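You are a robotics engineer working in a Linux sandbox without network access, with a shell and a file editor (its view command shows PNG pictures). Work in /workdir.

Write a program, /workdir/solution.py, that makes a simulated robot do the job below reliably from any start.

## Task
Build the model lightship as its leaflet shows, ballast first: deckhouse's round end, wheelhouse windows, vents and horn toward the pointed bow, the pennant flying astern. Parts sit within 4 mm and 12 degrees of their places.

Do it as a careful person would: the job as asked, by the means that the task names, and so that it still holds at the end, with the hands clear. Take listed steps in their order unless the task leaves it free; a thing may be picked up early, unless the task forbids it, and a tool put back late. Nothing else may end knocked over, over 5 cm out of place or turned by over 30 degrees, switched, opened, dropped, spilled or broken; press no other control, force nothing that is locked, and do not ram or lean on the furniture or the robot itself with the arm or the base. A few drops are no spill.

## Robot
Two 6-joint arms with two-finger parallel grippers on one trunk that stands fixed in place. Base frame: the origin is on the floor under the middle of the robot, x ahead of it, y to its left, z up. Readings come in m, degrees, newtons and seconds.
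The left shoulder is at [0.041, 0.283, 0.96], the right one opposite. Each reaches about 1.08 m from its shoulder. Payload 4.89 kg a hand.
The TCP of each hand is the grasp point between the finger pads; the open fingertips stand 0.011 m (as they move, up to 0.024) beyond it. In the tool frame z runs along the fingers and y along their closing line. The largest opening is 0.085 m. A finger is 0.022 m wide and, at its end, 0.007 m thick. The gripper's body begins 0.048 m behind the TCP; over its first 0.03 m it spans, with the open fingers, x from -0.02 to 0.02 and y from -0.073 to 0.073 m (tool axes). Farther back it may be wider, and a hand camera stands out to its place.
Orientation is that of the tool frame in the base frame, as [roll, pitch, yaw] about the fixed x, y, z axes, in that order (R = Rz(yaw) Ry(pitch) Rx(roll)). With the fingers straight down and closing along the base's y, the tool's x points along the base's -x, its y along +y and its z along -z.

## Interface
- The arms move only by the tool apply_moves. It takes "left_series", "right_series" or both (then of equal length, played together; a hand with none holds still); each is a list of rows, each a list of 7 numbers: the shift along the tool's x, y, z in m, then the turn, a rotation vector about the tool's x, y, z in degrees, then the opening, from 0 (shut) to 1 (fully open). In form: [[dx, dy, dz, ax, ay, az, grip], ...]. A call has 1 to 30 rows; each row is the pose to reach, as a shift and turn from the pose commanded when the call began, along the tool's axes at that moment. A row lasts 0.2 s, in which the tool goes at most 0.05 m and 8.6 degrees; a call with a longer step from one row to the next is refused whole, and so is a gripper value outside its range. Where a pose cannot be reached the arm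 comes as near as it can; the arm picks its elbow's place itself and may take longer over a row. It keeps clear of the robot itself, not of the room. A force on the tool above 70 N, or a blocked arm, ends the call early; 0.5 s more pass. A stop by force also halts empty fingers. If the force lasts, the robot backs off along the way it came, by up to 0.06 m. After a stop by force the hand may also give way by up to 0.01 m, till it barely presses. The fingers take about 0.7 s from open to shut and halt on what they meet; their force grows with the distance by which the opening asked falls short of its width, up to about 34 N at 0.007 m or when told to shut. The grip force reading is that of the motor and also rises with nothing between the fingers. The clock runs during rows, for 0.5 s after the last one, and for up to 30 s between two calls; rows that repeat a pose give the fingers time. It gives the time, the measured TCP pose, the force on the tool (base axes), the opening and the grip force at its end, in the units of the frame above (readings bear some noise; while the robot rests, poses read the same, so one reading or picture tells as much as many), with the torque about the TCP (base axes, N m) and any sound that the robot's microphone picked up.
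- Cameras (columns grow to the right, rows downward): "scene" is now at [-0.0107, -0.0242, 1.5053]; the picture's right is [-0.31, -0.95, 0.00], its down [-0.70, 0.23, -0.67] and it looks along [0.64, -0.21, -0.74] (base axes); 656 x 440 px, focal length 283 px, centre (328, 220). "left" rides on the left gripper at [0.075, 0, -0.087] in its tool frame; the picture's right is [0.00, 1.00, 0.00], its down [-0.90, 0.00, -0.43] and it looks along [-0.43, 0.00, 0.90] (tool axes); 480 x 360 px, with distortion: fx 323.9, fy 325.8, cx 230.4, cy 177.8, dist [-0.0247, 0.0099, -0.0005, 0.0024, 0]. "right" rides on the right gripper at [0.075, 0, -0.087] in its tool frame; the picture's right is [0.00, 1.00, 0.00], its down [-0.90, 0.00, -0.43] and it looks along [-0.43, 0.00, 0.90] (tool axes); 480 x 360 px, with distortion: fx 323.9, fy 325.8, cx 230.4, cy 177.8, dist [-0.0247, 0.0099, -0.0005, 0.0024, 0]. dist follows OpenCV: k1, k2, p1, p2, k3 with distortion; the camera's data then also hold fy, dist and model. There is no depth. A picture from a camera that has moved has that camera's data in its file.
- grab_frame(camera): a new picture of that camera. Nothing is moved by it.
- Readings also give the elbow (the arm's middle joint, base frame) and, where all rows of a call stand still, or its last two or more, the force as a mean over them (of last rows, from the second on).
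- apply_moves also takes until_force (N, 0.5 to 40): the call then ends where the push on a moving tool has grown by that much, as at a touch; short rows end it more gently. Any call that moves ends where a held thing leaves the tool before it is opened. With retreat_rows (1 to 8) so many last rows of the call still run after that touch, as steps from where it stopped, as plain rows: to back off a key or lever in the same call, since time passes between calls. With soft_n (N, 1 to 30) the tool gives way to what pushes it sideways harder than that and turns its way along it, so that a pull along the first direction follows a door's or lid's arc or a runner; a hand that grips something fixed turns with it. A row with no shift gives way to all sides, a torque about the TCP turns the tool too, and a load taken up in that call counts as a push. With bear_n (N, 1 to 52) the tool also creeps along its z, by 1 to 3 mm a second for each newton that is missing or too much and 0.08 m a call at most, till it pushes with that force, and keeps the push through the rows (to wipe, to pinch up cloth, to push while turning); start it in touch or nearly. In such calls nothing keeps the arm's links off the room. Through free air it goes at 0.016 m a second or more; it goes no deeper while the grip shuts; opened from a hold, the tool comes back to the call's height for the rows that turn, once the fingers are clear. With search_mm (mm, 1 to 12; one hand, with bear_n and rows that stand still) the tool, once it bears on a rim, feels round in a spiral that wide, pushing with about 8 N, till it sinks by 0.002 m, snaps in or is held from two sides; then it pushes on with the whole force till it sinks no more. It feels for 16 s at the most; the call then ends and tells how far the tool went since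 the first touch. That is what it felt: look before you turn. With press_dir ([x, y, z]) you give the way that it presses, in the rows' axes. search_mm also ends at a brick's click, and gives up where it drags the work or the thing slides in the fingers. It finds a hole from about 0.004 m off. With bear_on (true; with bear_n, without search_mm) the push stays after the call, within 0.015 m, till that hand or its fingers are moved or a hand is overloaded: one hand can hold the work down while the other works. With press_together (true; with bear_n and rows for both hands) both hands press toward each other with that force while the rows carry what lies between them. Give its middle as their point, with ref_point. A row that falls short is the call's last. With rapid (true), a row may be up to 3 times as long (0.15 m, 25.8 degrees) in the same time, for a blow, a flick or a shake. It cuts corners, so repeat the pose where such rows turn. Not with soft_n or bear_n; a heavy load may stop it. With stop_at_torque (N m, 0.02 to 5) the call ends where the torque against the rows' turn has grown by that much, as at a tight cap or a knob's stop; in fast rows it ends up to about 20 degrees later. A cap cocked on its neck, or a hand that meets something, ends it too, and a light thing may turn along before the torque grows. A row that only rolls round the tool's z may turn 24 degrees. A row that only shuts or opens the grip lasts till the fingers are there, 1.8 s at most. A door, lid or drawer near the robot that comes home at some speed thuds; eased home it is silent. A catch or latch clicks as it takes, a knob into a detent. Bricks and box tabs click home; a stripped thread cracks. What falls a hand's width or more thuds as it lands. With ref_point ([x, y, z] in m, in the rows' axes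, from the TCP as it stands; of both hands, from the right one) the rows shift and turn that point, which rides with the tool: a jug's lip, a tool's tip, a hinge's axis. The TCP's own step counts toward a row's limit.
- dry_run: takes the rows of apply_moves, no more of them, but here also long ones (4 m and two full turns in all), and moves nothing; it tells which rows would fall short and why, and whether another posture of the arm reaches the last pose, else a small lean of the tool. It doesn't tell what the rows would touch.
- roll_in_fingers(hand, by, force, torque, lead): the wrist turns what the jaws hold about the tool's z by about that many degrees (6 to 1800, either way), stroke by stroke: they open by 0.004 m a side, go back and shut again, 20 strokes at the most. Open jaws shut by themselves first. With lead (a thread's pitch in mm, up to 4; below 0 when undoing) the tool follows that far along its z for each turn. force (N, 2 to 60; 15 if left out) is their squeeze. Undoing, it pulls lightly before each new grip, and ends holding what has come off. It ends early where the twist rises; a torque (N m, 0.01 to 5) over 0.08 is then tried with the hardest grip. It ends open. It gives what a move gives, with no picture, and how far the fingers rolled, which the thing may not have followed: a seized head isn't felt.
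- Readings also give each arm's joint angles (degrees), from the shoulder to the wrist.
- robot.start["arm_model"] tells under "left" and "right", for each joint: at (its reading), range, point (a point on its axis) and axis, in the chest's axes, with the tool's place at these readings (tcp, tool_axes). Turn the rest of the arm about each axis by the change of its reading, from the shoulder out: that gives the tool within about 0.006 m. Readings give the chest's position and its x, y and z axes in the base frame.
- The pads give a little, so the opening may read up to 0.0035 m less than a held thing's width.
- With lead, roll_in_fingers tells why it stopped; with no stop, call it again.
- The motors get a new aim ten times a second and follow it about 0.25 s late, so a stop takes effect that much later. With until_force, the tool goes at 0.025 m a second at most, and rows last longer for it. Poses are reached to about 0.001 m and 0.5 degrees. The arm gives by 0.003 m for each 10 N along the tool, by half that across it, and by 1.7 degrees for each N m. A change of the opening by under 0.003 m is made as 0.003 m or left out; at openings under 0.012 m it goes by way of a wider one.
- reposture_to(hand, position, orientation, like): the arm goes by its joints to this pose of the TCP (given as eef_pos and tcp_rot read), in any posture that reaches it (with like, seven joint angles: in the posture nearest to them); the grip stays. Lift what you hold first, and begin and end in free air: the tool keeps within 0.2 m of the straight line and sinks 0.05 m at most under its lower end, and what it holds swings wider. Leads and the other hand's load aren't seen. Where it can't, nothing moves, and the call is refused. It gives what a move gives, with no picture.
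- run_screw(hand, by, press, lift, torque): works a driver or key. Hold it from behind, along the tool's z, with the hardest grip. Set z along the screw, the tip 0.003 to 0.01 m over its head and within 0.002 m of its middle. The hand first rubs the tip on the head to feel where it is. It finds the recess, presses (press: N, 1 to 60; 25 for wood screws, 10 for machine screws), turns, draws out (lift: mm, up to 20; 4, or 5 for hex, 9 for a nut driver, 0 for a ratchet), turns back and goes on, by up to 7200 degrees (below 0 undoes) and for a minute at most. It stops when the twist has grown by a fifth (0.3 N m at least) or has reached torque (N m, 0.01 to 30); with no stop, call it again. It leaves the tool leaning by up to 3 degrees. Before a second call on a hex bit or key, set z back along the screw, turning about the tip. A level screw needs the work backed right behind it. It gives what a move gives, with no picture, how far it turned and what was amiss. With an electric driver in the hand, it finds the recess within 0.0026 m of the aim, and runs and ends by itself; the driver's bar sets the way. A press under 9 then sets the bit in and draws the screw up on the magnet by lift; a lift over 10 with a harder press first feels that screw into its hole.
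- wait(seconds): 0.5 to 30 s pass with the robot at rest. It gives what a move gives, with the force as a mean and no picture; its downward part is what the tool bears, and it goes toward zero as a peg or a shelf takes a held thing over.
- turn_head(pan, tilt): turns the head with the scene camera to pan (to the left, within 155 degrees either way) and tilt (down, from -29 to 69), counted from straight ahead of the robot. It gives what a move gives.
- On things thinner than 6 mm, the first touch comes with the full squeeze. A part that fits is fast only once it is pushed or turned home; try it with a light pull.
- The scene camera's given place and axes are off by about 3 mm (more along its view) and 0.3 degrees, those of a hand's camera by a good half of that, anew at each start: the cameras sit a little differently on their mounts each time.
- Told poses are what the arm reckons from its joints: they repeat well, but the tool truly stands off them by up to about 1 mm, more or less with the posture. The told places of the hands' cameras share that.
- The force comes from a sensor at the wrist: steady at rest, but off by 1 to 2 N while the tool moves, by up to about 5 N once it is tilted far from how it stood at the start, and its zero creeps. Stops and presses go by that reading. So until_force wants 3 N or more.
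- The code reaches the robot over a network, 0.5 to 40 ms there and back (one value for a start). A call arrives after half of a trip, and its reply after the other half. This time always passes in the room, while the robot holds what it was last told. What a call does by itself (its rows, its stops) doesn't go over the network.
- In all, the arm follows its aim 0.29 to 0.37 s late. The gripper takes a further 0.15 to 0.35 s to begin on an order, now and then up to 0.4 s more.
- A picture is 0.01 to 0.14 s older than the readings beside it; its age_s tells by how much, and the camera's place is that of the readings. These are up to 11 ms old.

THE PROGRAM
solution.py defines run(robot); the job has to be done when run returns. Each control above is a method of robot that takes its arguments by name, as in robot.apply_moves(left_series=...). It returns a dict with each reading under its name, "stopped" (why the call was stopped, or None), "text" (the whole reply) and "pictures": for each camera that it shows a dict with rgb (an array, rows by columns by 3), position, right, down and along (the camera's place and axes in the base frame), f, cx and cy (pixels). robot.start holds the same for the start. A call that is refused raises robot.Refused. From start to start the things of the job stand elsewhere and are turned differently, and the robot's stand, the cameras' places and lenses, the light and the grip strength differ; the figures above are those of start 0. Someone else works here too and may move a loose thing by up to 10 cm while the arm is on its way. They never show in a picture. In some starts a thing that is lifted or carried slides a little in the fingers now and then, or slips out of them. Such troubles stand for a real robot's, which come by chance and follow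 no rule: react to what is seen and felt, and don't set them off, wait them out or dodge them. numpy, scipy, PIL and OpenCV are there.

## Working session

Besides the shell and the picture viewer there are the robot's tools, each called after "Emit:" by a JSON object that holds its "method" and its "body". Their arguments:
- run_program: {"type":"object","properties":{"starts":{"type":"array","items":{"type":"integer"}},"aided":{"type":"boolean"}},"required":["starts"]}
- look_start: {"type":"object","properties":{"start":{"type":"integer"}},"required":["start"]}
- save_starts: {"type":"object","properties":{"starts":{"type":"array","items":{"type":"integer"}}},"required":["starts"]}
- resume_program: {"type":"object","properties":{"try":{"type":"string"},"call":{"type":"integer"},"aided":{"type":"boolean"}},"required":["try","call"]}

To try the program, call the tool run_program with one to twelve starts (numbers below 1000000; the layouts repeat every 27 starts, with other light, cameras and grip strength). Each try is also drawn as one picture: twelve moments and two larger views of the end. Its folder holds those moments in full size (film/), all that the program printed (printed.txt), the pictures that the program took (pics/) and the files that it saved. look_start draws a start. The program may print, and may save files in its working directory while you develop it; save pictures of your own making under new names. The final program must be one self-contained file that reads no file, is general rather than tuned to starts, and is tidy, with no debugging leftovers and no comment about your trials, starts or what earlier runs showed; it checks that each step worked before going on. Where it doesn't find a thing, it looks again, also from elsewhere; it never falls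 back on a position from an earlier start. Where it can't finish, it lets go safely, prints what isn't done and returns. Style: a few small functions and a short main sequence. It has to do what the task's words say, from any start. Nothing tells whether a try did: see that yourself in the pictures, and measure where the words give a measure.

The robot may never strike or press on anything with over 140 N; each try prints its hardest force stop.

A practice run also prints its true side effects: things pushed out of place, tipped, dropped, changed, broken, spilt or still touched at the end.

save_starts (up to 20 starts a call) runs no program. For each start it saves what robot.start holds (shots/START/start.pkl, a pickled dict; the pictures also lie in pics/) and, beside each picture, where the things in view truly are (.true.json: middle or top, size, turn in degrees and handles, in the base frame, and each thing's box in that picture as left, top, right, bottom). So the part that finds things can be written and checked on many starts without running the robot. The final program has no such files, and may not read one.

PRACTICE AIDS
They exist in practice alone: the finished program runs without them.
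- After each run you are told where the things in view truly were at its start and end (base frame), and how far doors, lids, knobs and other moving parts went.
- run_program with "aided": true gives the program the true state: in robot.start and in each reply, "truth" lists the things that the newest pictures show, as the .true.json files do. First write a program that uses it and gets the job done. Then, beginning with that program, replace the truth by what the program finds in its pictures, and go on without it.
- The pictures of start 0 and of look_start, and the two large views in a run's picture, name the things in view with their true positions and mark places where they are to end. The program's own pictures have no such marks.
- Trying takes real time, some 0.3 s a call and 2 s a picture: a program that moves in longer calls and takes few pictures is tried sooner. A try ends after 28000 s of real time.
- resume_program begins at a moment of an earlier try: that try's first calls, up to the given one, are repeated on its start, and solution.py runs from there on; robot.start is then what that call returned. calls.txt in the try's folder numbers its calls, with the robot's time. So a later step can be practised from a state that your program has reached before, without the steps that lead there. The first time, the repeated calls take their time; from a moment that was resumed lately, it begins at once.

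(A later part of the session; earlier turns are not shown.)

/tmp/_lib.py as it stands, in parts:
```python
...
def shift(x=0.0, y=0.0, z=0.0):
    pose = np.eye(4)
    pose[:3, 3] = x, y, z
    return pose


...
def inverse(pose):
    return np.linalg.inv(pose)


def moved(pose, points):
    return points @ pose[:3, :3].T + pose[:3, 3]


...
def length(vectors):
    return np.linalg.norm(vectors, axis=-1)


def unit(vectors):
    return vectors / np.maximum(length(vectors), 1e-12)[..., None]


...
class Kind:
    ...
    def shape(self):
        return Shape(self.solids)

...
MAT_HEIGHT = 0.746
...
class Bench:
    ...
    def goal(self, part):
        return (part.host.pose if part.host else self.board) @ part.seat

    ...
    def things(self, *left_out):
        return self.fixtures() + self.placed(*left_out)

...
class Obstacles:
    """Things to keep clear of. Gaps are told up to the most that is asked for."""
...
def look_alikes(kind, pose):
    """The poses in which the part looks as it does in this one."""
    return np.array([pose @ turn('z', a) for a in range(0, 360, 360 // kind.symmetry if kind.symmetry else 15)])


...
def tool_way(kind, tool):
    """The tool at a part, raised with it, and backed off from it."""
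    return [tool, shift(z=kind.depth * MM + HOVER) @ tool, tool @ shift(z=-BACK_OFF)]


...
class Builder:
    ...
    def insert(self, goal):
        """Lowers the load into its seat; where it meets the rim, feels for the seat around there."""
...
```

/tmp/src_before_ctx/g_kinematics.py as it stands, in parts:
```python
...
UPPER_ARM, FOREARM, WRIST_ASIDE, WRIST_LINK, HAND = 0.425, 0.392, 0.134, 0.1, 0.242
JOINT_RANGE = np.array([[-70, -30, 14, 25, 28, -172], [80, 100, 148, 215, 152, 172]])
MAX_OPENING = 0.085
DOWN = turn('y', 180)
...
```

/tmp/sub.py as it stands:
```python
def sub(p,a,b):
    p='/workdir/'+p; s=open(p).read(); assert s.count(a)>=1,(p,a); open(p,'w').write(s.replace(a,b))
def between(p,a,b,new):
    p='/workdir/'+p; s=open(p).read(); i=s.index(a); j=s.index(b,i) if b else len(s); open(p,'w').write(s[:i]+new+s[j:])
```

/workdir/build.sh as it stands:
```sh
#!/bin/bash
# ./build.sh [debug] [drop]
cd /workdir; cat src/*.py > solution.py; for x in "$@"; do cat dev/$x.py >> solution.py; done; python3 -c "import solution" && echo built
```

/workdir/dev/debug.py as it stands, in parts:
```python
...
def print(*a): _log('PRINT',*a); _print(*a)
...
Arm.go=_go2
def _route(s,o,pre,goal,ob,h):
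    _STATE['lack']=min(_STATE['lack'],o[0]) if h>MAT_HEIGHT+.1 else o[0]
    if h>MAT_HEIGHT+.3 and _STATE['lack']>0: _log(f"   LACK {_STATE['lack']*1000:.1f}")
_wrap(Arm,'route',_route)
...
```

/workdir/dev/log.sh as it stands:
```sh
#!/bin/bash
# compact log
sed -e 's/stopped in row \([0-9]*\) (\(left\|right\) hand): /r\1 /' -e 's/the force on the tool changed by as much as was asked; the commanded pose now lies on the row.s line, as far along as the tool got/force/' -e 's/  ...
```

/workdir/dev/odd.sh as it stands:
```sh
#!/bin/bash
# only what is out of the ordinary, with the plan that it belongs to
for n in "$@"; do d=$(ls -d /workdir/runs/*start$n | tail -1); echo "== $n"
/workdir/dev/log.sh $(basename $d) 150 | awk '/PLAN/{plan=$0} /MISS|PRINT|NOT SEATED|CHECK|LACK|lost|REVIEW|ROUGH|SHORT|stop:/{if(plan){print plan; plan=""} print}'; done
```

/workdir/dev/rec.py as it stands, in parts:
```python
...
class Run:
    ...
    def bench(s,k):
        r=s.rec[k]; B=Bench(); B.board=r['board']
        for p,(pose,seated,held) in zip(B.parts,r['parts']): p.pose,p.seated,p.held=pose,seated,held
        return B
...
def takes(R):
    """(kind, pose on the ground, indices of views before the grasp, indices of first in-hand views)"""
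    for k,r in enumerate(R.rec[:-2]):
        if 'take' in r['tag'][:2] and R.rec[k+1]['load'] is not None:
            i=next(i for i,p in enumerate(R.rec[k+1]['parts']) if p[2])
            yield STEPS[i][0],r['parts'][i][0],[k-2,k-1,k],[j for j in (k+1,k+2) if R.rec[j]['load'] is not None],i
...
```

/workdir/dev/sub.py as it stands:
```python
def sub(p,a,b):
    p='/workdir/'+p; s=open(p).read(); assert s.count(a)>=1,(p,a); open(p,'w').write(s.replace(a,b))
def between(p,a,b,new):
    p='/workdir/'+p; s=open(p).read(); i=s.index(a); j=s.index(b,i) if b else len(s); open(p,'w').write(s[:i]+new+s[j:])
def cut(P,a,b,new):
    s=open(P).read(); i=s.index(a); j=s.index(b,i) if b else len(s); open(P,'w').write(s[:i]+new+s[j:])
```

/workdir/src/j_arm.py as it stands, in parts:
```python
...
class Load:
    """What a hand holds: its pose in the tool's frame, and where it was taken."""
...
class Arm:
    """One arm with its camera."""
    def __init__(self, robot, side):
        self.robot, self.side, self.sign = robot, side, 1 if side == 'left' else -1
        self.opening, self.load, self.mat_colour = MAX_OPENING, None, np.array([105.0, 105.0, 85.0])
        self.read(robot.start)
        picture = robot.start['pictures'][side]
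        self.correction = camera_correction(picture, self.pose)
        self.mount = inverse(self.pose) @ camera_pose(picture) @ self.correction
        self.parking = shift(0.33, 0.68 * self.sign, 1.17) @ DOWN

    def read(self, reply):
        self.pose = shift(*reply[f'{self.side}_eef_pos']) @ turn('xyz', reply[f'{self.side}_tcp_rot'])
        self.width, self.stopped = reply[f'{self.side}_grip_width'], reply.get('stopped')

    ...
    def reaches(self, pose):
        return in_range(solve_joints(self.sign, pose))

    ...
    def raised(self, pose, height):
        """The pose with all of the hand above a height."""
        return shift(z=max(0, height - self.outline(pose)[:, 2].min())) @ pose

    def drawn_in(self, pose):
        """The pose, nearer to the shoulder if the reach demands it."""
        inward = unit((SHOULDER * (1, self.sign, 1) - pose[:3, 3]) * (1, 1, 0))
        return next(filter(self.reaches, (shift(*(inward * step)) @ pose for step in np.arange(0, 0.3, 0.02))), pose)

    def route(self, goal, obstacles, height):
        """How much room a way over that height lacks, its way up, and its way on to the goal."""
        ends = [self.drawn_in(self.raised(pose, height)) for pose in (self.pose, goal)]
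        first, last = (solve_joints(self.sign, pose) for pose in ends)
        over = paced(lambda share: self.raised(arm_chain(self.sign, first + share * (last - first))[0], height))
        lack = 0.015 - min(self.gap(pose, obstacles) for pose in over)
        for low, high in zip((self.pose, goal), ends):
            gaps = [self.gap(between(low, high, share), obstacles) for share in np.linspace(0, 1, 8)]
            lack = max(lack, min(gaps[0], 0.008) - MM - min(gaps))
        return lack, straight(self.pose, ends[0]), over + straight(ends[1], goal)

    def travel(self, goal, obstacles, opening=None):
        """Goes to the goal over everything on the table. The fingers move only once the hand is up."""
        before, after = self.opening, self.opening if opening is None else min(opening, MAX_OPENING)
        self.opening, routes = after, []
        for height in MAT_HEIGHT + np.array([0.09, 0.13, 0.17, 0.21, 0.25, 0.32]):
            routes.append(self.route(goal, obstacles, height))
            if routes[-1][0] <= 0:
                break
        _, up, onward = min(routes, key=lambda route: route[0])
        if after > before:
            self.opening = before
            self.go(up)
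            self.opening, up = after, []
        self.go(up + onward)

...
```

Emit:
{"method": "resume_program", "body": {"try": "025_start253", "call": 312}}

```text
start 253: the program ran to its end; ended at 611 s after 12 calls; force stops 0; side effects: ship horn is still touched; picture: runs/027_start253/film.png
truly, at the start (base frame, m): ballast block middle [0.607, 0.255, 0.762], turned -137.0 degrees; deckhouse middle [0.75, -0.328, 0.761], turned -98.0 degrees; blue pennant middle [0.592, 0.311, 0.783], turned -30.0 degrees; skylight middle [0.553, 0.142, 0.756], turned -112.0 degrees; mast middle [0.662, 0.41, 0.814], turned -94.0 degrees; lifeboat middle [0.623, 0.033, 0.762], turned 105.0 degrees; cowl vent middle [0.692, 0.216, 0.77], turned -23.0 degrees; ship funnel middle [0.525, -0.285, 0.776], turned -39.0 degrees; cowl vent middle [0.566, -0.249, 0.77], turned 176.0 degrees; wheelhouse middle [0.557, -0.177, 0.77], turned -29.0 degrees; mast middle [0.609, -0.338, 0.815], turned -94.0 degrees; fog horn middle [0.536, 0.092, 0.747], turned -126.0 degrees; windlass middle [0.684, -0.246, 0.765], turned 136.0 degrees; masthead lantern middle [0.707, 0.289, 0.764], turned -177.0 degrees; masthead lantern middle [0.83, 0.269, 0.764], turned 180.0 degrees; blue child t-shirt middle [0.776, 0.582, 0.762], its own corners (two of the hem, then the upper outer ends) [[0.724, 0.562, 0.743], [0.78, 0.587, 0.742], [0.804, 0.518, 0.741], [0.74, 0.7, 0.741]], the middle of its top edge [0.824, 0.614, 0.742], 22% lying open
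truly, at the end (base frame, m): deckhouse middle [0.756, 0.031, 0.841], turned -94.0 degrees; blue pennant middle [0.592, 0.311, 0.783], turned -30.0 degrees; skylight middle [0.553, 0.142, 0.756], turned -112.0 degrees; mast middle [0.662, 0.41, 0.814], turned -94.0 degrees; lifeboat middle [0.76, 0.09, 0.86], turned 86.0 degrees; cowl vent middle [0.757, 0.053, 0.868], turned -94.0 degrees; ship funnel middle [0.756, 0.027, 0.88], turned -6.0 degrees; cowl vent middle [0.754, 0.003, 0.868], turned -94.0 degrees; wheelhouse middle [0.751, -0.03, 0.868], turned -94.0 degrees; mast middle [0.609, -0.338, 0.815], turned -94.0 degrees; fog horn middle [0.672, 0.052, 0.903], turned -94.0 degrees; windlass middle [0.684, -0.246, 0.765], turned 136.0 degrees; masthead lantern middle [0.707, 0.289, 0.764], turned -177.0 degrees; lightship hull middle [0.755, 0.032, 0.791], turned -94.0 degrees; lightship project board middle [0.815, 0.028, 0.753], turned -94.0 degrees; lightship leaflet middle [0.971, 0.017, 0.879], turned -94.0 degrees
truly, parts that move: gift box right side turns from 90 (shut) to 0 (open) degrees: 0 at the start, 0 to 0 on the way, 0 at the end
None [ 0.51326266 -0.01697938 -0.8580636 ]
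width 0.0284 31.1
None
0.0284 31.1
None 0.14908381592898334
```

```bash
cd /workdir; ./build.sh fling; echo "SIDE,W,SQUEEZE,DEEPER,INWARD='left',0.0283,1,0,0.0" >> solution.py
```

```text
built
```

Emit:
{"method": "resume_program", "body": {"try": "025_start253", "call": 312}}

```text
start 253: the program ran to its end; ended at 611 s after 12 calls; force stops 0; side effects: ship horn is still touched; picture: runs/028_start253/film.png
truly, at the start (base frame, m): ballast block middle [0.607, 0.255, 0.762], turned -137.0 degrees; deckhouse middle [0.75, -0.328, 0.761], turned -98.0 degrees; blue pennant middle [0.592, 0.311, 0.783], turned -30.0 degrees; skylight middle [0.553, 0.142, 0.756], turned -112.0 degrees; mast middle [0.662, 0.41, 0.814], turned -94.0 degrees; lifeboat middle [0.623, 0.033, 0.762], turned 105.0 degrees; cowl vent middle [0.692, 0.216, 0.77], turned -23.0 degrees; ship funnel middle [0.525, -0.285, 0.776], turned -39.0 degrees; cowl vent middle [0.566, -0.249, 0.77], turned 176.0 degrees; wheelhouse middle [0.557, -0.177, 0.77], turned -29.0 degrees; mast middle [0.609, -0.338, 0.815], turned -94.0 degrees; fog horn middle [0.536, 0.092, 0.747], turned -126.0 degrees; windlass middle [0.684, -0.246, 0.765], turned 136.0 degrees; masthead lantern middle [0.707, 0.289, 0.764], turned -177.0 degrees; masthead lantern middle [0.83, 0.269, 0.764], turned 180.0 degrees; blue child t-shirt middle [0.776, 0.582, 0.762], its own corners (two of the hem, then the upper outer ends) [[0.724, 0.562, 0.743], [0.78, 0.587, 0.742], [0.804, 0.518, 0.741], [0.74, 0.7, 0.741]], the middle of its top edge [0.824, 0.614, 0.742], 22% lying open
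truly, at the end (base frame, m): deckhouse middle [0.756, 0.031, 0.841], turned -94.0 degrees; blue pennant middle [0.592, 0.311, 0.783], turned -30.0 degrees; skylight middle [0.553, 0.142, 0.756], turned -112.0 degrees; lifeboat middle [0.76, 0.09, 0.86], turned 86.0 degrees; cowl vent middle [0.757, 0.053, 0.868], turned -94.0 degrees; ship funnel middle [0.756, 0.027, 0.88], turned -6.0 degrees; cowl vent middle [0.754, 0.003, 0.868], turned -94.0 degrees; wheelhouse middle [0.751, -0.03, 0.868], turned -94.0 degrees; mast middle [0.609, -0.338, 0.815], turned -94.0 degrees; fog horn middle [0.603, 0.052, 0.903], turned -94.0 degrees; windlass middle [0.684, -0.246, 0.765], turned 136.0 degrees; masthead lantern middle [0.707, 0.289, 0.764], turned -177.0 degrees; masthead lantern middle [0.83, 0.269, 0.764], turned 180.0 degrees; lightship hull middle [0.755, 0.032, 0.791], turned -94.0 degrees; lightship project board middle [0.815, 0.028, 0.753], turned -94.0 degrees; lightship leaflet middle [0.971, 0.017, 0.879], turned -94.0 degrees
truly, parts that move: gift box right side turns from 90 (shut) to 0 (open) degrees: 0 at the start, 0 to 0 on the way, 0 at the end
None [ 0.51326266 -0.01697938 -0.8580636 ]
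width 0.0284 31.1
None
0.0284 31.1
None 0.1493838159289833
```

```bash
cd /workdir; ./build.sh fling; echo "SIDE,W,SQUEEZE,DEEPER,INWARD='left',0.0283,0.003,0,0.07" >> solution.py
```

```text
built
```

Emit:
{"method": "resume_program", "body": {"try": "025_start253", "call": 312}}

```text
start 253: the program ran to its end; ended at 611 s after 12 calls; force stops 0; side effects: ship horn is still touched; picture: runs/029_start253/film.png
truly, at the start (base frame, m): ballast block middle [0.607, 0.255, 0.762], turned -137.0 degrees; deckhouse middle [0.75, -0.328, 0.761], turned -98.0 degrees; blue pennant middle [0.592, 0.311, 0.783], turned -30.0 degrees; skylight middle [0.553, 0.142, 0.756], turned -112.0 degrees; mast middle [0.662, 0.41, 0.814], turned -94.0 degrees; lifeboat middle [0.623, 0.033, 0.762], turned 105.0 degrees; cowl vent middle [0.692, 0.216, 0.77], turned -23.0 degrees; ship funnel middle [0.525, -0.285, 0.776], turned -39.0 degrees; cowl vent middle [0.566, -0.249, 0.77], turned 176.0 degrees; wheelhouse middle [0.557, -0.177, 0.77], turned -29.0 degrees; mast middle [0.609, -0.338, 0.815], turned -94.0 degrees; fog horn middle [0.536, 0.092, 0.747], turned -126.0 degrees; windlass middle [0.684, -0.246, 0.765], turned 136.0 degrees; masthead lantern middle [0.707, 0.289, 0.764], turned -177.0 degrees; masthead lantern middle [0.83, 0.269, 0.764], turned 180.0 degrees; blue child t-shirt middle [0.776, 0.582, 0.762], its own corners (two of the hem, then the upper outer ends) [[0.724, 0.562, 0.743], [0.78, 0.587, 0.742], [0.804, 0.518, 0.741], [0.74, 0.7, 0.741]], the middle of its top edge [0.824, 0.614, 0.742], 22% lying open
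truly, at the end (base frame, m): deckhouse middle [0.756, 0.031, 0.841], turned -94.0 degrees; blue pennant middle [0.592, 0.311, 0.783], turned -30.0 degrees; skylight middle [0.553, 0.142, 0.756], turned -112.0 degrees; mast middle [0.662, 0.41, 0.814], turned -94.0 degrees; lifeboat middle [0.76, 0.09, 0.86], turned 86.0 degrees; cowl vent middle [0.757, 0.053, 0.868], turned -95.0 degrees; ship funnel middle [0.756, 0.027, 0.88], turned -5.0 degrees; cowl vent middle [0.754, 0.003, 0.868], turned -94.0 degrees; wheelhouse middle [0.751, -0.03, 0.868], turned -94.0 degrees; mast middle [0.609, -0.338, 0.815], turned -94.0 degrees; fog horn middle [0.673, 0.052, 0.902], turned -94.0 degrees; windlass middle [0.684, -0.246, 0.765], turned 136.0 degrees; masthead lantern middle [0.707, 0.289, 0.764], turned -177.0 degrees; lightship hull middle [0.755, 0.032, 0.791], turned -94.0 degrees; lightship project board middle [0.815, 0.028, 0.753], turned -94.0 degrees; lightship leaflet middle [0.971, 0.017, 0.879], turned -94.0 degrees
truly, parts that move: gift box right side turns from 90 (shut) to 0 (open) degrees: 0 at the start, 0 to 0 on the way, 0 at the end
None [ 0.51326266 -0.01697938 -0.8580636 ]
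width 0.0284 17.4
None
0.0284 17.9
None 0.14898381592898335
```

```bash
cd /workdir; export OMP_NUM_THREADS=1; cat > /tmp/e.py <<'EOF'
exec(open('/workdir/dev/sub.py').read())
sub('src/j_arm.py','shift(0.33, 0.68 * self.sign, 1.17) @ DOWN','shift(0.35, 0.6 * self.sign, 1.13) @ DOWN')
sub('src/g_kinematics.py','[80, 100, 148, 215, 152, 172]','[59, 100, 148, 215, 152, 172]')
sub('src/j_arm.py','''    def route(self, goal, obstacles, height):
        """How much room a way over that height lacks, its way up, and its way on to the goal."""
        ends = [self.drawn_in(self.raised(pose, height)) for pose in (self.pose, goal)]
''','''    def route(self, goal, obstacles, height, slant):
        """How much room a way over that height lacks, its way up (slanting toward the goal), and its way on."""
        onward = (goal - self.pose)[:3, 3] * (1, 1, 0)
        ahead = shift(*(unit(onward) * min(slant, length(onward)))) @ self.pose
        ends = [self.drawn_in(self.raised(pose, height)) for pose in (ahead, goal)]
''')
sub('src/j_arm.py','for share in np.linspace(0, 1, 8)]','for share in np.linspace(0, 1, 12)]')
sub('src/j_arm.py','''        """Goes to the goal over everything on the table. The fingers move only once the hand is up."""
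''','''        """Goes to the goal over everything on the table. The fingers move only once the hand is up.

        A load rises away from the table's edge, so that it would fall on the table.
        """
''')
sub('src/j_arm.py','''        for height in MAT_HEIGHT + np.array([0.09, 0.13, 0.17, 0.21, 0.25, 0.32]):
            routes.append(self.route(goal, obstacles, height))
''','''        for height, slant in product((0.09, 0.13, 0.17, 0.21, 0.25, 0.32), (0.1, 0.05, 0) if self.load else [0]):
            routes.append(self.route(goal, obstacles, MAT_HEIGHT + height, slant))
''')
sub('dev/debug.py','''def _route(s,o,pre,goal,ob,h):
    _STATE['lack']=min(_STATE['lack'],o[0]) if h>MAT_HEIGHT+.1 else o[0]
    if h>MAT_HEIGHT+.3 and _STATE['lack']>0''','''def _route(s,o,pre,goal,ob,h,sl):
    _STATE['lack']=min(_STATE['lack'],o[0]) if h>MAT_HEIGHT+.1 else o[0]
    if h>MAT_HEIGHT+.3 and not sl and _STATE['lack']>0''')
EOF
python3 /tmp/e.py; cat > /tmp/t1.py <<'EOF'
import sys; sys.path.insert(0,'/workdir/dev')
from rec import *
for name in sys.argv[1:]:
  R=Run(name)
  for kind,pose,pre,ih,i in takes(R):
    k=ih[0]; r=R.rec[k]; B=R.bench(k); a=Arm.__new__(Arm); a.sign=1 if r['side']=='left' else -1; a.width=r['width']; a.opening=0
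    a.load=Load(B.parts[i],r['load'],None,None); a.pose=tool_way(kind,pose@inverse(r['load']))[1]
    if not a.reaches(a.pose) or a.pose[2,2]>0:
        c=[tool_way(kind,p@inverse(r['load']))[1] for p in look_alikes(kind,pose)]; a.pose=min(c,key=lambda p:np.abs(p-R.rec[pre[2]]['tool'])[:3,:3].sum())
    else:
        c=[tool_way(kind,p@inverse(r['load']))[1] for p in look_alikes(kind,pose)]; a.pose=min(c,key=lambda p:np.abs(p-R.rec[pre[2]]['tool'])[:3,:3].sum())
    out=[]; a.go=lambda ps:out.extend(ps); used=[]; ro=a.route; a.route=lambda g,o,h,s:(used.append((round((h-MAT_HEIGHT)*1000),s)),ro(g,o,h,s))[1]
    a.travel(r['tool'],Obstacles(B.things()))
    P=np.array([moved(inverse(B.board)@p@r['load'],kind.shape.middle) for p in [a.pose]+out])*1000
    print(f'{kind.name:10}',used[-1],'from',P[0].round(),'row5',P[min(5,len(P)-1)].round(),'miny',P[3:,1].min().round(),'maxz',P[:,2].max().round(),'to',P[-1].round(),len(P))
EOF
python3 /tmp/t1.py 025_start253 025_start252 025_start265
```

```text
ballast    (90, 0) from [-212. -164.   56.] row5 [-182. -129.  110.] miny -164.0 maxz 124.0 to [-35.   1. 124.] 12
deckhouse  (130, 0.05) from [361.  19.  47.] row5 [311.  16. 146.] miny 0.0 maxz 149.0 to [ 35.   0. 137.] 16
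cowl vent  (90, 0.05) from [ 294. -169.   56.] row5 [ 248. -132.  117.] miny -144.0 maxz 164.0 to [ 29.  35. 164.] 19
cowl vent  (130, 0.1) from [-179.  -77.   57.] row5 [-82. -53. 155.] miny -61.0 maxz 164.0 to [-22. -33. 164.] 18
lifeboat   (90, 0.05) from [ -87. -163.   48.] row5 [ -83. -111.  106.] miny -122.0 maxz 156.0 to [-58. -35. 156.] 14
funnel     (170, 0.1) from [ 333. -208.   63.] row5 [ 260. -153.  193.] miny -177.0 maxz 206.0 to [ 14.  33. 176.] 19
wheelhouse (90, 0.1) from [ 223. -183.   57.] row5 [ 167. -101.  115.] miny -130.0 maxz 163.0 to [ 98.   0. 163.] 17
ballast    (130, 0.1) from [-302.   97.   58.] row5 [-207.   63.  147.] miny -0.0 maxz 147.0 to [-35.  -0. 126.] 23
deckhouse  (130, 0.1) from [302.  91.  48.] row5 [208.  59. 146.] miny 0.0 maxz 147.0 to [ 35.   0. 137.] 28
cowl vent  (90, 0) from [ 148. -180.   56.] row5 [ 139. -153.  122.] miny -180.0 maxz 165.0 to [ 28.  34. 165.] 18
cowl vent  (130, 0.1) from [ -77. -186.   56.] row5 [-52. -89. 156.] miny -124.0 maxz 164.0 to [-21.  35. 164.] 26
lifeboat   (90, 0.1) from [-21. -89.  48.] row5 [-121.  -85.  107.] miny -86.0 maxz 107.0 to [-160.  -84.   66.] 13
lifeboat   (90, 0.05) from [-160. -120.   56.] row5 [-112.  -77.  114.] miny -92.0 maxz 156.0 to [-59. -34. 156.] 9
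funnel     (170, 0.1) from [  70. -195.   68.] row5 [  43. -108.  193.] miny -147.0 maxz 210.0 to [ -3.  34. 177.] 15
wheelhouse (170, 0.1) from [ 201. -177.   56.] row5 [ 151. -101.  182.] miny -135.0 maxz 200.0 to [ 63.  35. 163.] 32
fog horn   (90, 0) from [-241.  -44.   37.] row5 [-239.  -48.   98.] miny -120.0 maxz 107.0 to [-271. -120.   67.] 26
fog horn   (210, 0.1) from [-306. -120.   57.] row5 [-232.  -97.  189.] miny -108.0 maxz 229.0 to [104.   1. 191.] 37
pennant    (90, 0) from [-350.   85.   72.] row5 [-307.   70.  134.] miny 0.0 maxz 149.0 to [-166.    0.  149.] 11
windlass   (170, 0.05) from [107. -93.  51.] row5 [112. -44. 190.] miny -61.0 maxz 190.0 to [121.  -0. 129.] 23
skylight   (170, 0.1) from [-219. -186.   48.] row5 [-191.  -99.  174.] miny -138.0 maxz 188.0 to [-148.   35.  126.] 22
mast       (170, 0.1) from [ 380. -120.  106.] row5 [300. -76. 225.] miny -96.0 maxz 243.0 to [ 99.  35. 177.] 17
mast       (130, 0) from [-370. -120.  106.] row5 [-362. -107.  201.] miny -120.0 maxz 219.0 to [-99.  34. 175.] 18
lantern    (90, 0.05) from [-320. -212.   44.] row5 [-267. -176.  114.] miny -192.0 maxz 244.0 to [100.  32. 244.] 18
lantern    (90, 0.1) from [-430. -217.   38.] row5 [-350. -158.  103.] miny -179.0 maxz 244.0 to [-108.   35.  244.] 29
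ballast    (90, 0.1) from [-263. -212.   54.] row5 [-190. -143.  111.] miny -167.0 maxz 126.0 to [-34.   0. 126.] 13
deckhouse  (130, 0.1) from [412.  30.  47.] row5 [313.  23. 146.] miny 2.0 maxz 146.0 to [ 35.   2. 137.] 19
cowl vent  (130, 0.05) from [140. -83.  56.] row5 [106. -46. 155.] miny -59.0 maxz 164.0 to [ 64.   1. 164.] 31
cowl vent  (130, 0.1) from [  20. -131.   56.] row5 [ -5. -34. 155.] miny -68.0 maxz 163.0 to [-22.  35. 163.] 29
lifeboat   (90, 0.05) from [ -84. -179.   49.] row5 [ -76. -126.  107.] miny -137.0 maxz 155.0 to [-58. -35. 155.] 19
funnel     (170, 0.1) from [ 232. -189.   43.] row5 [ 162. -131.  175.] miny -157.0 maxz 206.0 to [-12. -30. 176.] 27
wheelhouse (170, 0) from [ 434. -120.   50.] row5 [ 434. -120.  194.] miny -120.0 maxz 200.0 to [ 63.  35. 163.] 29
fog horn   (170, 0.1) from [ -10. -173.   36.] row5 [ 30. -91. 166.] miny -128.0 maxz 192.0 to [ 68.  35. 192.] 26
pennant    (90, 0.1) from [-345.  141.   72.] row5 [-275.   69.  129.] miny 0.0 maxz 149.0 to [-234.    0.  149.] 17
windlass   (90, 0.05) from [ 313. -174.   51.] row5 [ 279. -125.  111.] miny -141.0 maxz 129.0 to [154.  34. 129.] 16
skylight   (170, 0.1) from [-306.   87.   49.] row5 [-234.   32.  175.] miny -35.0 maxz 187.0 to [-148.  -35.  126.] 35
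mast       (170, 0.1) from [ 381. -120.  106.] row5 [301. -76. 225.] miny -96.0 maxz 244.0 to [ 99.  34. 175.] 18
mast       (170, 0.1) from [-370. -120.  106.] row5 [-291.  -75.  225.] miny -95.0 maxz 247.0 to [-99.  33. 177.] 17
lantern    (210, 0.1) from [-301.  -66.   50.] row5 [-226.  -48.  190.] miny -57.0 maxz 243.0 to [119.  33. 243.] 18
lantern    (90, 0.1) from [-332.   41.   50.] row5 [-232.   38.  109.] miny 35.0 maxz 245.0 to [-100.   35.  245.] 12
```

```bash
cd /workdir; ./build.sh debug
```

```text
built
```

Emit:
{"method": "run_program", "body": {"starts": [280,279,255,256,258,262]}}

```text
start 280: the program ran to its end; ended at 912 s after 499 calls; force stops 0; side effects: none; picture: runs/030_start280/film.png
truly, at the start (base frame, m): ballast block middle [0.607, 0.255, 0.762], turned -137.0 degrees; deckhouse middle [0.75, -0.329, 0.761], turned -98.0 degrees; blue pennant middle [0.592, 0.311, 0.783], turned -30.0 degrees; skylight middle [0.553, 0.142, 0.756], turned -112.0 degrees; mast middle [0.662, 0.41, 0.814], turned -94.0 degrees; lifeboat middle [0.623, 0.032, 0.762], turned 105.0 degrees; cowl vent middle [0.692, 0.216, 0.77], turned -23.0 degrees; ship funnel middle [0.525, -0.286, 0.776], turned -39.0 degrees; cowl vent middle [0.566, -0.249, 0.77], turned 176.0 degrees; wheelhouse middle [0.557, -0.177, 0.77], turned -29.0 degrees; mast middle [0.608, -0.339, 0.815], turned -94.0 degrees; fog horn middle [0.536, 0.092, 0.747], turned -126.0 degrees; windlass middle [0.684, -0.246, 0.765], turned 136.0 degrees; masthead lantern middle [0.707, 0.289, 0.764], turned -177.0 degrees; masthead lantern middle [0.83, 0.269, 0.764], turned 180.0 degrees; lightship hull middle [0.755, 0.032, 0.791], turned -94.0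 degrees
truly, at the end (base frame, m): deckhouse middle [0.756, 0.031, 0.841], turned -94.0 degrees; blue pennant middle [0.77, 0.232, 0.851], turned -94.0 degrees; skylight middle [0.766, 0.179, 0.83], turned 86.0 degrees; mast middle [0.763, 0.14, 0.874], turned -132.0 degrees; lifeboat middle [0.76, 0.09, 0.86], turned 86.0 degrees; cowl vent middle [0.757, 0.053, 0.868], turned -94.0 degrees; ship funnel middle [0.756, 0.027, 0.88], turned -19.0 degrees; cowl vent middle [0.754, 0.003, 0.868], turned -95.0 degrees; wheelhouse middle [0.751, -0.03, 0.868], turned -94.0 degrees; mast middle [0.747, -0.076, 0.874], turned -83.0 degrees; fog horn middle [0.75, -0.036, 0.9], turned -94.0 degrees; windlass middle [0.744, -0.122, 0.833], turned 86.0 degrees; masthead lantern middle [0.763, 0.14, 0.947], turned 171.0 degrees; masthead lantern middle [0.748, -0.076, 0.947], turned 70.0 degrees
The lightship is built.

start 279: the program ran to its end; ended at 1084 s after 555 calls; force stops 0; side effects: none; picture: runs/030_start279/film.png
truly, at the start (base frame, m): ballast block middle [0.882, 0.204, 0.762], turned 179.0 degrees; deckhouse middle [0.859, -0.4, 0.761], turned 43.0 degrees; blue pennant middle [0.87, 0.252, 0.783], turned -100.0 degrees; skylight middle [0.596, 0.128, 0.762], turned 20.0 degrees; mast middle [0.666, 0.277, 0.814], turned -91.0 degrees; lifeboat middle [0.688, -0.073, 0.762], turned -104.0 degrees; cowl vent middle [0.592, -0.014, 0.77], turned 37.0 degrees; ship funnel middle [0.579, -0.161, 0.782], turned 76.0 degrees; cowl vent middle [0.593, -0.239, 0.77], turned 177.0 degrees; wheelhouse middle [0.594, -0.292, 0.77], turned 121.0 degrees; mast middle [0.646, -0.473, 0.815], turned -91.0 degrees; fog horn middle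 [0.562, -0.393, 0.75], turned -9.0 degrees; windlass middle [0.68, -0.2, 0.764], turned 1.0 degrees; masthead lantern middle [0.573, 0.23, 0.758], turned -156.0 degrees; masthead lantern middle [0.57, 0.34, 0.752], turned 50.0 degrees; lightship hull middle [0.776, -0.096, 0.791], turned -91.0 degrees
truly, at the end (base frame, m): deckhouse middle [0.777, -0.097, 0.841], turned -91.0 degrees; blue pennant middle [0.782, 0.104, 0.851], turned -92.0 degrees; skylight middle [0.78, 0.052, 0.83], turned -91.0 degrees; mast middle [0.779, 0.012, 0.874], turned -108.0 degrees; lifeboat middle [0.779, -0.038, 0.86], turned -91.0 degrees; cowl vent middle [0.777, -0.075, 0.868], turned -91.0 degrees; ship funnel middle [0.776, -0.1, 0.88], turned 82.0 degrees; cowl vent middle [0.776, -0.126, 0.868], turned -92.0 degrees; wheelhouse middle [0.775, -0.158, 0.868], turned -91.0 degrees; mast middle [0.773, -0.203, 0.874], turned -64.0 degrees; fog horn middle [0.774, -0.164, 0.9], turned -91.0 degrees; windlass middle [0.772, -0.25, 0.833], turned 88.0 degrees; masthead lantern middle [0.773, -0.203, 0.947], turned 177.0 degrees; masthead lantern middle [0.779, 0.012, 0.947], turned -114.0 degrees
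fog horn: the right arm stopped short: stopped in row 9 (right hand): the force on the tool changed by as much as was asked; the commanded pose now lies on the row's line, as far along as the tool got
The lightship is built.

start 255: the program ran to its end; ended at 994 s after 550 calls; force stops 0; side effects: none; picture: runs/030_start255/film.png
truly, at the start (base frame, m): ballast block middle [0.762, 0.223, 0.762], turned -117.0 degrees; deckhouse middle [0.884, -0.328, 0.761], turned -170.0 degrees; blue pennant middle [0.627, 0.23, 0.783], turned -89.0 degrees; skylight middle [0.629, 0.154, 0.762], turned -122.0 degrees; mast middle [0.665, 0.317, 0.814], turned -84.0 degrees; cowl vent middle [0.917, 0.036, 0.77], turned -1.0 degrees; ship funnel middle [0.904, -0.39, 0.782], turned -141.0 degrees; wheelhouse middle [0.636, -0.129, 0.77], turned 164.0 degrees; mast middle [0.748, -0.429, 0.815], turned -84.0 degrees; fog horn middle [0.683, -0.338, 0.756], turned 97.0 degrees; masthead lantern middle [0.869, 0.283, 0.764], turned -95.0 degrees; masthead lantern middle [0.933, 0.249, 0.764], turned 102.0 degrees
truly, at the end (base frame, m): deckhouse middle [0.825, -0.038, 0.841], turned -83.0 degrees; blue pennant middle [0.804, 0.161, 0.851], turned -84.0 degrees; skylight middle [0.809, 0.11, 0.83], turned 96.0 degrees; mast middle [0.813, 0.07, 0.874], turned -95.0 degrees; lifeboat middle [0.819, 0.02, 0.86], turned -83.0 degrees; cowl vent middle [0.823, -0.016, 0.868], turned -84.0 degrees; ship funnel middle [0.826, -0.042, 0.88], turned -110.0 degrees; cowl vent middle [0.829, -0.066, 0.868], turned -84.0 degrees; wheelhouse middle [0.832, -0.099, 0.868], turned -83.0 degrees; mast middle [0.838, -0.145, 0.874], turned -69.0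 degrees; fog horn middle [0.832, -0.105, 0.9], turned -83.0 degrees; windlass middle [0.842, -0.191, 0.833], turned 96.0 degrees; masthead lantern middle [0.813, 0.07, 0.947], turned -111.0 degrees; masthead lantern middle [0.837, -0.145, 0.947], turned 69.0 degrees
truly, parts that move: gift box right front ear turns from 90 (shut) to 0 (open) degrees: -0 at the start, -0 to -0 on the way, -0 at the end; gift box right side turns from 90 (shut) to 0 (open) degrees: 0 at the start, 0 to 0 on the way, 0 at the end; gift box right back ear turns from 90 (shut) to 0 (open) degrees: 0 at the start, 0 to 0 on the way, 0 at the end; gift box right lid wing turns from 90 (shut) to 0 (open) degrees: 0 at the start, 0 to 0 on the way, 0 at the end
deckhouse: the right arm stopped short: stopped in row 1 (right hand): the held thing left the tool; the commanded pose is now the measured one
The lightship is built.

start 256: the program ran to its end; ended at 1072 s after 613 calls; force stops 0; side effects: none; picture: runs/030_start256/film.png
truly, at the start (base frame, m): ballast block middle [0.692, 0.377, 0.762], turned -178.0 degrees; deckhouse middle [0.847, -0.201, 0.761], turned -159.0 degrees; blue pennant middle [0.597, 0.309, 0.783], turned -3.0 degrees; skylight middle [0.875, 0.36, 0.762], turned -123.0 degrees; mast middle [0.642, 0.454, 0.814], turned -90.0 degrees; lifeboat middle [0.615, 0.161, 0.762], turned 66.0 degrees; cowl vent middle [0.668, 0.075, 0.77], turned 163.0 degrees; ship funnel middle [0.728, -0.27, 0.782], turned 18.0 degrees; cowl vent middle [0.55, 0.248, 0.764], turned -136.0 degrees; wheelhouse middle [0.775, -0.383, 0.757], turned -80.0 degrees; mast middle [0.643, -0.296, 0.815], turned -90.0 degrees; windlass middle [0.552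, -0.257, 0.758], turned 155.0 degrees; masthead lantern middle [0.742, 0.322, 0.764], turned 81.0 degrees; masthead lantern middle [0.592, 0.36, 0.764], turned 113.0 degrees; lightship hull middle [0.762, 0.084, 0.791], turned -90.0 degrees
truly, at the end (base frame, m): deckhouse middle [0.763, 0.085, 0.841], turned -90.0 degrees; blue pennant middle [0.762, 0.284, 0.851], turned -90.0 degrees; skylight middle [0.762, 0.232, 0.83], turned 90.0 degrees; mast middle [0.762, 0.192, 0.874], turned -117.0 degrees; lifeboat middle [0.762, 0.143, 0.86], turned 90.0 degrees; cowl vent middle [0.763, 0.056, 0.868], turned -91.0 degrees; ship funnel middle [0.762, 0.08, 0.88], turned 54.0 degrees; cowl vent middle [0.763, 0.107, 0.868], turned -89.0 degrees; wheelhouse middle [0.762, 0.023, 0.868], turned -90.0 degrees; mast middle [0.763, -0.024, 0.874], turned -77.0 degrees; fog horn middle [0.762, 0.017, 0.9], turned -90.0 degrees; windlass middle [0.762, -0.071, 0.833], turned 90.0 degrees; masthead lantern middle [0.763, -0.024, 0.947], turned 58.0 degrees; masthead lantern middle [0.762, 0.192, 0.947], turned 83.0 degrees
lantern: it has moved
The lightship is built.

start 258: the program ran to its end; ended at 939 s after 532 calls; force stops 0; side effects: none; picture: runs/030_start258/film.png
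truly, at the start (base frame, m): ballast block middle [0.544, 0.196, 0.762], turned 155.0 degrees; deckhouse middle [0.781, -0.482, 0.761], turned 80.0 degrees; blue pennant middle [0.535, 0.283, 0.777], turned -179.0 degrees; skylight middle [0.738, 0.153, 0.762], turned 176.0 degrees; mast middle [0.61, 0.28, 0.814], turned -90.0 degrees; lifeboat middle [0.566, 0.049, 0.762], turned 50.0 degrees; cowl vent middle [0.645, 0.005, 0.77], turned 25.0 degrees; ship funnel middle [0.576, -0.401, 0.782], turned 26.0 degrees; cowl vent middle [0.654, -0.166, 0.77], turned -28.0 degrees; wheelhouse middle [0.528, -0.329, 0.77], turned -123.0 degrees; mast middle [0.606, -0.47, 0.815], turned -90.0 degrees; fog horn middle [0.535, -0.469, 0.756], turned -147.0 degrees; windlass middle [0.649, -0.433, 0.765], turned -139.0 degrees; masthead lantern middle [0.65, 0.202, 0.764], turned -154.0 degrees; masthead lantern middle [0.796, 0.244, 0.764], turned 118.0 degrees; lightship hull middle [0.728, -0.091, 0.791], turned -90.0 degrees
truly, at the end (base frame, m): deckhouse middle [0.728, -0.09, 0.841], turned -90.0 degrees; blue pennant middle [0.73, 0.109, 0.851], turned -90.0 degrees; skylight middle [0.729, 0.057, 0.83], turned 90.0 degrees; mast middle [0.728, 0.017, 0.874], turned -106.0 degrees; lifeboat middle [0.729, -0.031, 0.86], turned 90.0 degrees; cowl vent middle [0.728, -0.068, 0.868], turned -91.0 degrees; ship funnel middle [0.728, -0.094, 0.88], turned 46.0 degrees; cowl vent middle [0.728, -0.119, 0.868], turned -90.0 degrees; wheelhouse middle [0.727, -0.152, 0.868], turned -91.0 degrees; mast middle [0.727, -0.198, 0.874], turned -61.0 degrees; fog horn middle [0.727, -0.158, 0.9], turned -91.0 degrees; windlass middle [0.727, -0.245, 0.833], turned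 -90.0 degrees; masthead lantern middle [0.727, -0.198, 0.947], turned -155.0 degrees; masthead lantern middle [0.729, 0.017, 0.947], turned 104.0 degrees
windlass: the fingers shut to 0 mm, not on it
The lightship is built.

start 262: the program ran to its end; ended at 950 s after 521 calls; force stops 0; side effects: none; picture: runs/030_start262/film.png
truly, at the start (base frame, m): ballast block middle [0.652, 0.317, 0.762], turned -30.0 degrees; deckhouse middle [0.809, -0.465, 0.761], turned -46.0 degrees; blue pennant middle [0.676, 0.215, 0.783], turned 145.0 degrees; skylight middle [0.596, 0.061, 0.756], turned -36.0 degrees; mast middle [0.719, 0.27, 0.814], turned -96.0 degrees; lifeboat middle [0.681, -0.104, 0.762], turned -63.0 degrees; cowl vent middle [0.625, -0.025, 0.77], turned -150.0 degrees; ship funnel middle [0.617, -0.226, 0.782], turned -156.0 degrees; cowl vent middle [0.715, -0.179, 0.77], turned 25.0 degrees; wheelhouse middle [0.712, -0.402, 0.765], turned 54.0 degrees; mast middle [0.645, -0.476, 0.815], turned -96.0 degrees; fog horn middle [0.586, -0.069, 0.75], turned 174.0 degrees; windlass middle [0.618, -0.433, 0.764], turned 61.0 degrees; masthead lantern middle [0.783, 0.212, 0.764], turned 124.0 degrees; masthead lantern middle [0.922, 0.188, 0.764], turned -101.0 degrees; lightship hull middle [0.802, -0.11, 0.791], turned -96.0 degrees
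truly, at the end (base frame, m): deckhouse middle [0.801, -0.11, 0.841], turned -95.0 degrees; blue pennant middle [0.821, 0.089, 0.851], turned -96.0 degrees; skylight middle [0.817, 0.037, 0.83], turned 84.0 degrees; mast middle [0.812, -0.003, 0.874], turned -90.0 degrees; lifeboat middle [0.807, -0.052, 0.86], turned -95.0 degrees; cowl vent middle [0.803, -0.088, 0.868], turned -95.0 degrees; ship funnel middle [0.801, -0.115, 0.88], turned -153.0 degrees; cowl vent middle [0.799, -0.139, 0.868], turned -96.0 degrees; wheelhouse middle [0.795, -0.172, 0.868], turned -95.0 degrees; mast middle [0.791, -0.217, 0.874], turned -73.0 degrees; fog horn middle [0.794, -0.177, 0.9], turned -95.0 degrees; windlass middle [0.786, -0.264, 0.833], turned 84.0 degrees; masthead lantern middle [0.812, -0.003, 0.947], turned -164.0 degrees; masthead lantern middle [0.791, -0.217, 0.947], turned -132.0 degrees
The lightship is built.
```

```bash
cd /workdir; dev/odd.sh 279 255 256 258 262 280 | grep -v -E "REVIEW \[\]|is built" | cut -c1-170; grep -h "PLAN fog horn" runs/030_start279/log.txt | cut -c1-200
```

```text
== 279
[47 97 235 v13] PLAN ballast L cost 3.0 (grasp 1.4 w60) lean 0,0 tilt 0 from [-302.4 97.5 17.1] 1s
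[64 130 305 v16] stop: r17 force [0.3, 0.0, -2.5] | 
[259 470 1146 v60] PLAN fog horn R cost 7.7 (grasp 5.0 w30) lean 11,23 tilt 90 from [306. -203.1 4.1] STOP at [-231.5 -39.7 10.3] tilt 90 137s
[264 509 1198 v61] stop: r9 force [1.0, -0.7, 0.7] | 
[264 509 1198 v61] PRINT fog horn: the right arm stopped short: r9 force
[274 522 1357 v63] PLAN fog horn R cost 8.5 (grasp 6.6 w28) lean 18,7 tilt 89 from [306.1 -202.5 3.9] STOP at [-231.5 -39.7 10.3] tilt 90 128s
[285 577 1455 v64] MISS [-0.1 -4.1 -0.1]mm [0.1 -0.2 0.3]d
[296 599 1499 v66] PLAN fog horn L cost 9.7 (grasp 4.2 w28) lean 60,30 tilt 90 from [-239. -45.2 7.6] STOP at [-300. -120. 20.] tilt 0 4s
[296 599 1500 v66] LACK 0.3
[351 718 1764 v77] PLAN pennant L cost 2.8 (grasp 1.2 w12) lean 0,0 tilt 0 from [-350.1 84.6 40.2] 0s
[367 746 1838 v80] stop: r13 force [0.1, 0.0, 0.6] | 
[513 1005 2414 v113] PLAN lantern L cost 6.1 (grasp 1.2 w24) lean 26,60 tilt 86 from [-430.1 -217.2 6.7] 1s
== 255
[75 144 295 v19] PLAN deckhouse R cost 2.4 (grasp 1.6 w50) lean 0,0 tilt 0 from [295.1 26.5 15.7] 2s
[83 164 329 v20] stop: r1 the held thing left the tool; the commanded pose is now the measured one [0.5, -0.3, -0.3] | 
[83 164 329 v20] PRINT deckhouse: the right arm stopped short: r1 the held thing left the tool; the commanded pose is now the measured one
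[93 177 343 v22] CHECK FAILED 2 e0.24
[356 639 1350 v81] PLAN windlass R cost 10.6 (grasp 4.4 w37) lean 31,60 tilt 99 from [301.9 92.2 11.1] STOP at [-123.5 -175.7 16.8] tilt 93 17s
[368 684 1456 v82] MISS [0.4 -4.1 0.2]mm [-0. 0.1 0.2]d
[510 927 2071 v114] PLAN lantern L cost 0.2 (grasp 0.0 w24) lean 0,0 tilt 0 from [-314.4 78.5 18.6] 0s
== 256
[279 480 1205 v65] PLAN fog horn R cost 4.7 (grasp 4.1 w37 ROUGH) lean 0,0 tilt 44 from [103.3 83. 10.2] STOP at [227. -38. 12.6] tilt 44 201s
[279 480 1205 v65] PLAN fog horn R cost 4.7 (grasp 4.1 w37 ROUGH) lean 0,0 tilt 44 from [103.3 83. 10.2] STOP at [227. -38. 12.6] tilt 44 201s
[293 541 1311 v66] MISS [2.8 -0.2 -2.8]mm [0. 0.1 -0. ]d
[302 553 1338 v68] PLAN fog horn R cost 9.1 (grasp 2.0 w12) lean 60,60 tilt 45 from [219.2 -45.5 11. ] STOP at [-10.2 -184.9 12.9] tilt 45 3s
[314 588 1425 v69] MISS [2.3 0.1 -3.5]mm [0.2 0. -0. ]d
[325 610 1472 v71] PLAN fog horn L cost 8.3 (grasp 4.0 w12) lean 14,30 tilt 44 from [-10.2 -175.3 10.2] 1s
[341 638 1542 v74] MISS [0.2 0.2 8.4]mm [-0. 0.1 0.1]d
[346 644 1565 v75] MISS [0.2 0.3 8.8]mm [0.1 -0.2 0.1]d
[351 651 1587 v76] MISS [0. 0.5 9. ]mm [0.1 -0.2 0. ]d
[356 657 1610 v77] MISS [0.2 -0.2 8.8]mm [0.2 -0.2 -0.2]d
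[361 663 1633 v78] MISS [0. 0.1 8.5]mm [0.1 0.2 -0. ]d
[366 669 1657 v79] MISS [-0.2 0.2 9.2]mm [0.2 -0.4 -0.1]d
[372 678 1696 v80] stop: r8 force [-0.7, -0.8, -0.2] | 
[372 678 1696 v80] MISS [0.4 0.9 8.9]mm [0.2 -0.3 -0.2]d
[378 686 1734 v81] stop: r8 force [-0.8, -1.2, 0.4] | 
[378 686 1734 v81] MISS [0.5 0.6 8.8]mm [-0.1 -0.5 -0.2]d
[384 695 1786 v82] stop: r8 force [0.0, -1.8, 0.4] | 
[526 928 2335 v115] PLAN lantern L cost 2.0 (grasp 0.0 w24) lean 30,30 tilt 1 from [-238. -19.8 18.9] 2s
[530 940 2358 v116] PRINT lantern: it has moved
[574 1013 2509 v126] PLAN lantern L cost 0.2 (grasp 0.0 w24) lean 1,0 tilt 1 from [-276.1 -170.2 18.6] 0s
== 258
[306 545 1110 v70] PLAN windlass R cost 1.9 (grasp 0.6 w24) lean 16,15 tilt 2 from [342.8 -77.2 19.1] 1s
[313 560 1134 v71] PRINT windlass: the fingers shut to 0 mm, not on it
[330 585 1176 v75] PLAN windlass R cost 7.5 (grasp 2.8 w17) lean 49,45 tilt 94 from [352.1 23. 14.4] 0s
[347 615 1270 v78] stop: r13 force [1.4, -0.5, 2.1] | 
[358 634 1326 v81] PLAN skylight L cost 2.0 (grasp 0.0 w34) lean 31,30 tilt 1 from [-244.3 8.8 16.7] STOP at [-10. -175. 12.] tilt 0 8s
[376 677 1443 v84] stop: r8 force [-0.8, -1.1, 0.0] | 
[493 878 1932 v110] PLAN lantern L cost 0.1 (grasp 0.0 w24) lean 0,0 tilt 0 from [-335.1 65.5 18.8] 0s
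== 262
[99 202 461 v25] PLAN cowl vent L cost 3.2 (grasp 0.8 w18) lean 30,30 tilt 1 from [77. -79.3 24.8] 2s
[121 248 547 v29] NOT SEATED cowl vent [-0.2 0. 2.7]mm [-0.4 -0.5 -0.4]d e0.90/0.90
[480 879 1983 v109] PLAN lantern L cost 0.9 (grasp 0.0 w24) lean 16,15 tilt 1 from [-319.5 -50.4 18.6] 1s
== 280
[229 399 984 v55] PLAN fog horn L cost 6.0 (grasp 2.8 w28) lean 4,4 tilt 87 from [-44.6 -223.9 2.1] STOP at [-16.3 -147.2 11.1] tilt 87 137s
[240 450 1068 v56] MISS [-0.6 -4.5 -0. ]mm [0.1 -0.2 -0. ]d
[460 846 2027 v105] PLAN lantern L cost 0.3 (grasp 0.0 w24) lean 8,0 tilt 8 from [-253.2 -64.9 20. ] 0s
[259 470 1146 v60] PLAN fog horn R cost 7.7 (grasp 5.0 w30) lean 11,23 tilt 90 from [ 306.  -203.1    4.1] STOP at [-231.5  -39.7   10.3] tilt 90 137s
[274 522 1357 v63] PLAN fog horn R cost 8.5 (grasp 6.6 w28) lean 18,7 tilt 89 from [ 306.1 -202.5    3.9] STOP at [-231.5  -39.7   10.3] tilt 90 128s
[296 599 1499 v66] PLAN fog horn L cost 9.7 (grasp 4.2 w28) lean 60,30 tilt 90 from [-239.   -45.2    7.6] STOP at [-300. -120.   20.] tilt 0 4s
[322 649 1628 v71] PLAN fog horn R cost 4.2 (grasp 2.0 w12) lean 2,0 tilt 2 from [-306.4 -120.6   28.5]  0s
```

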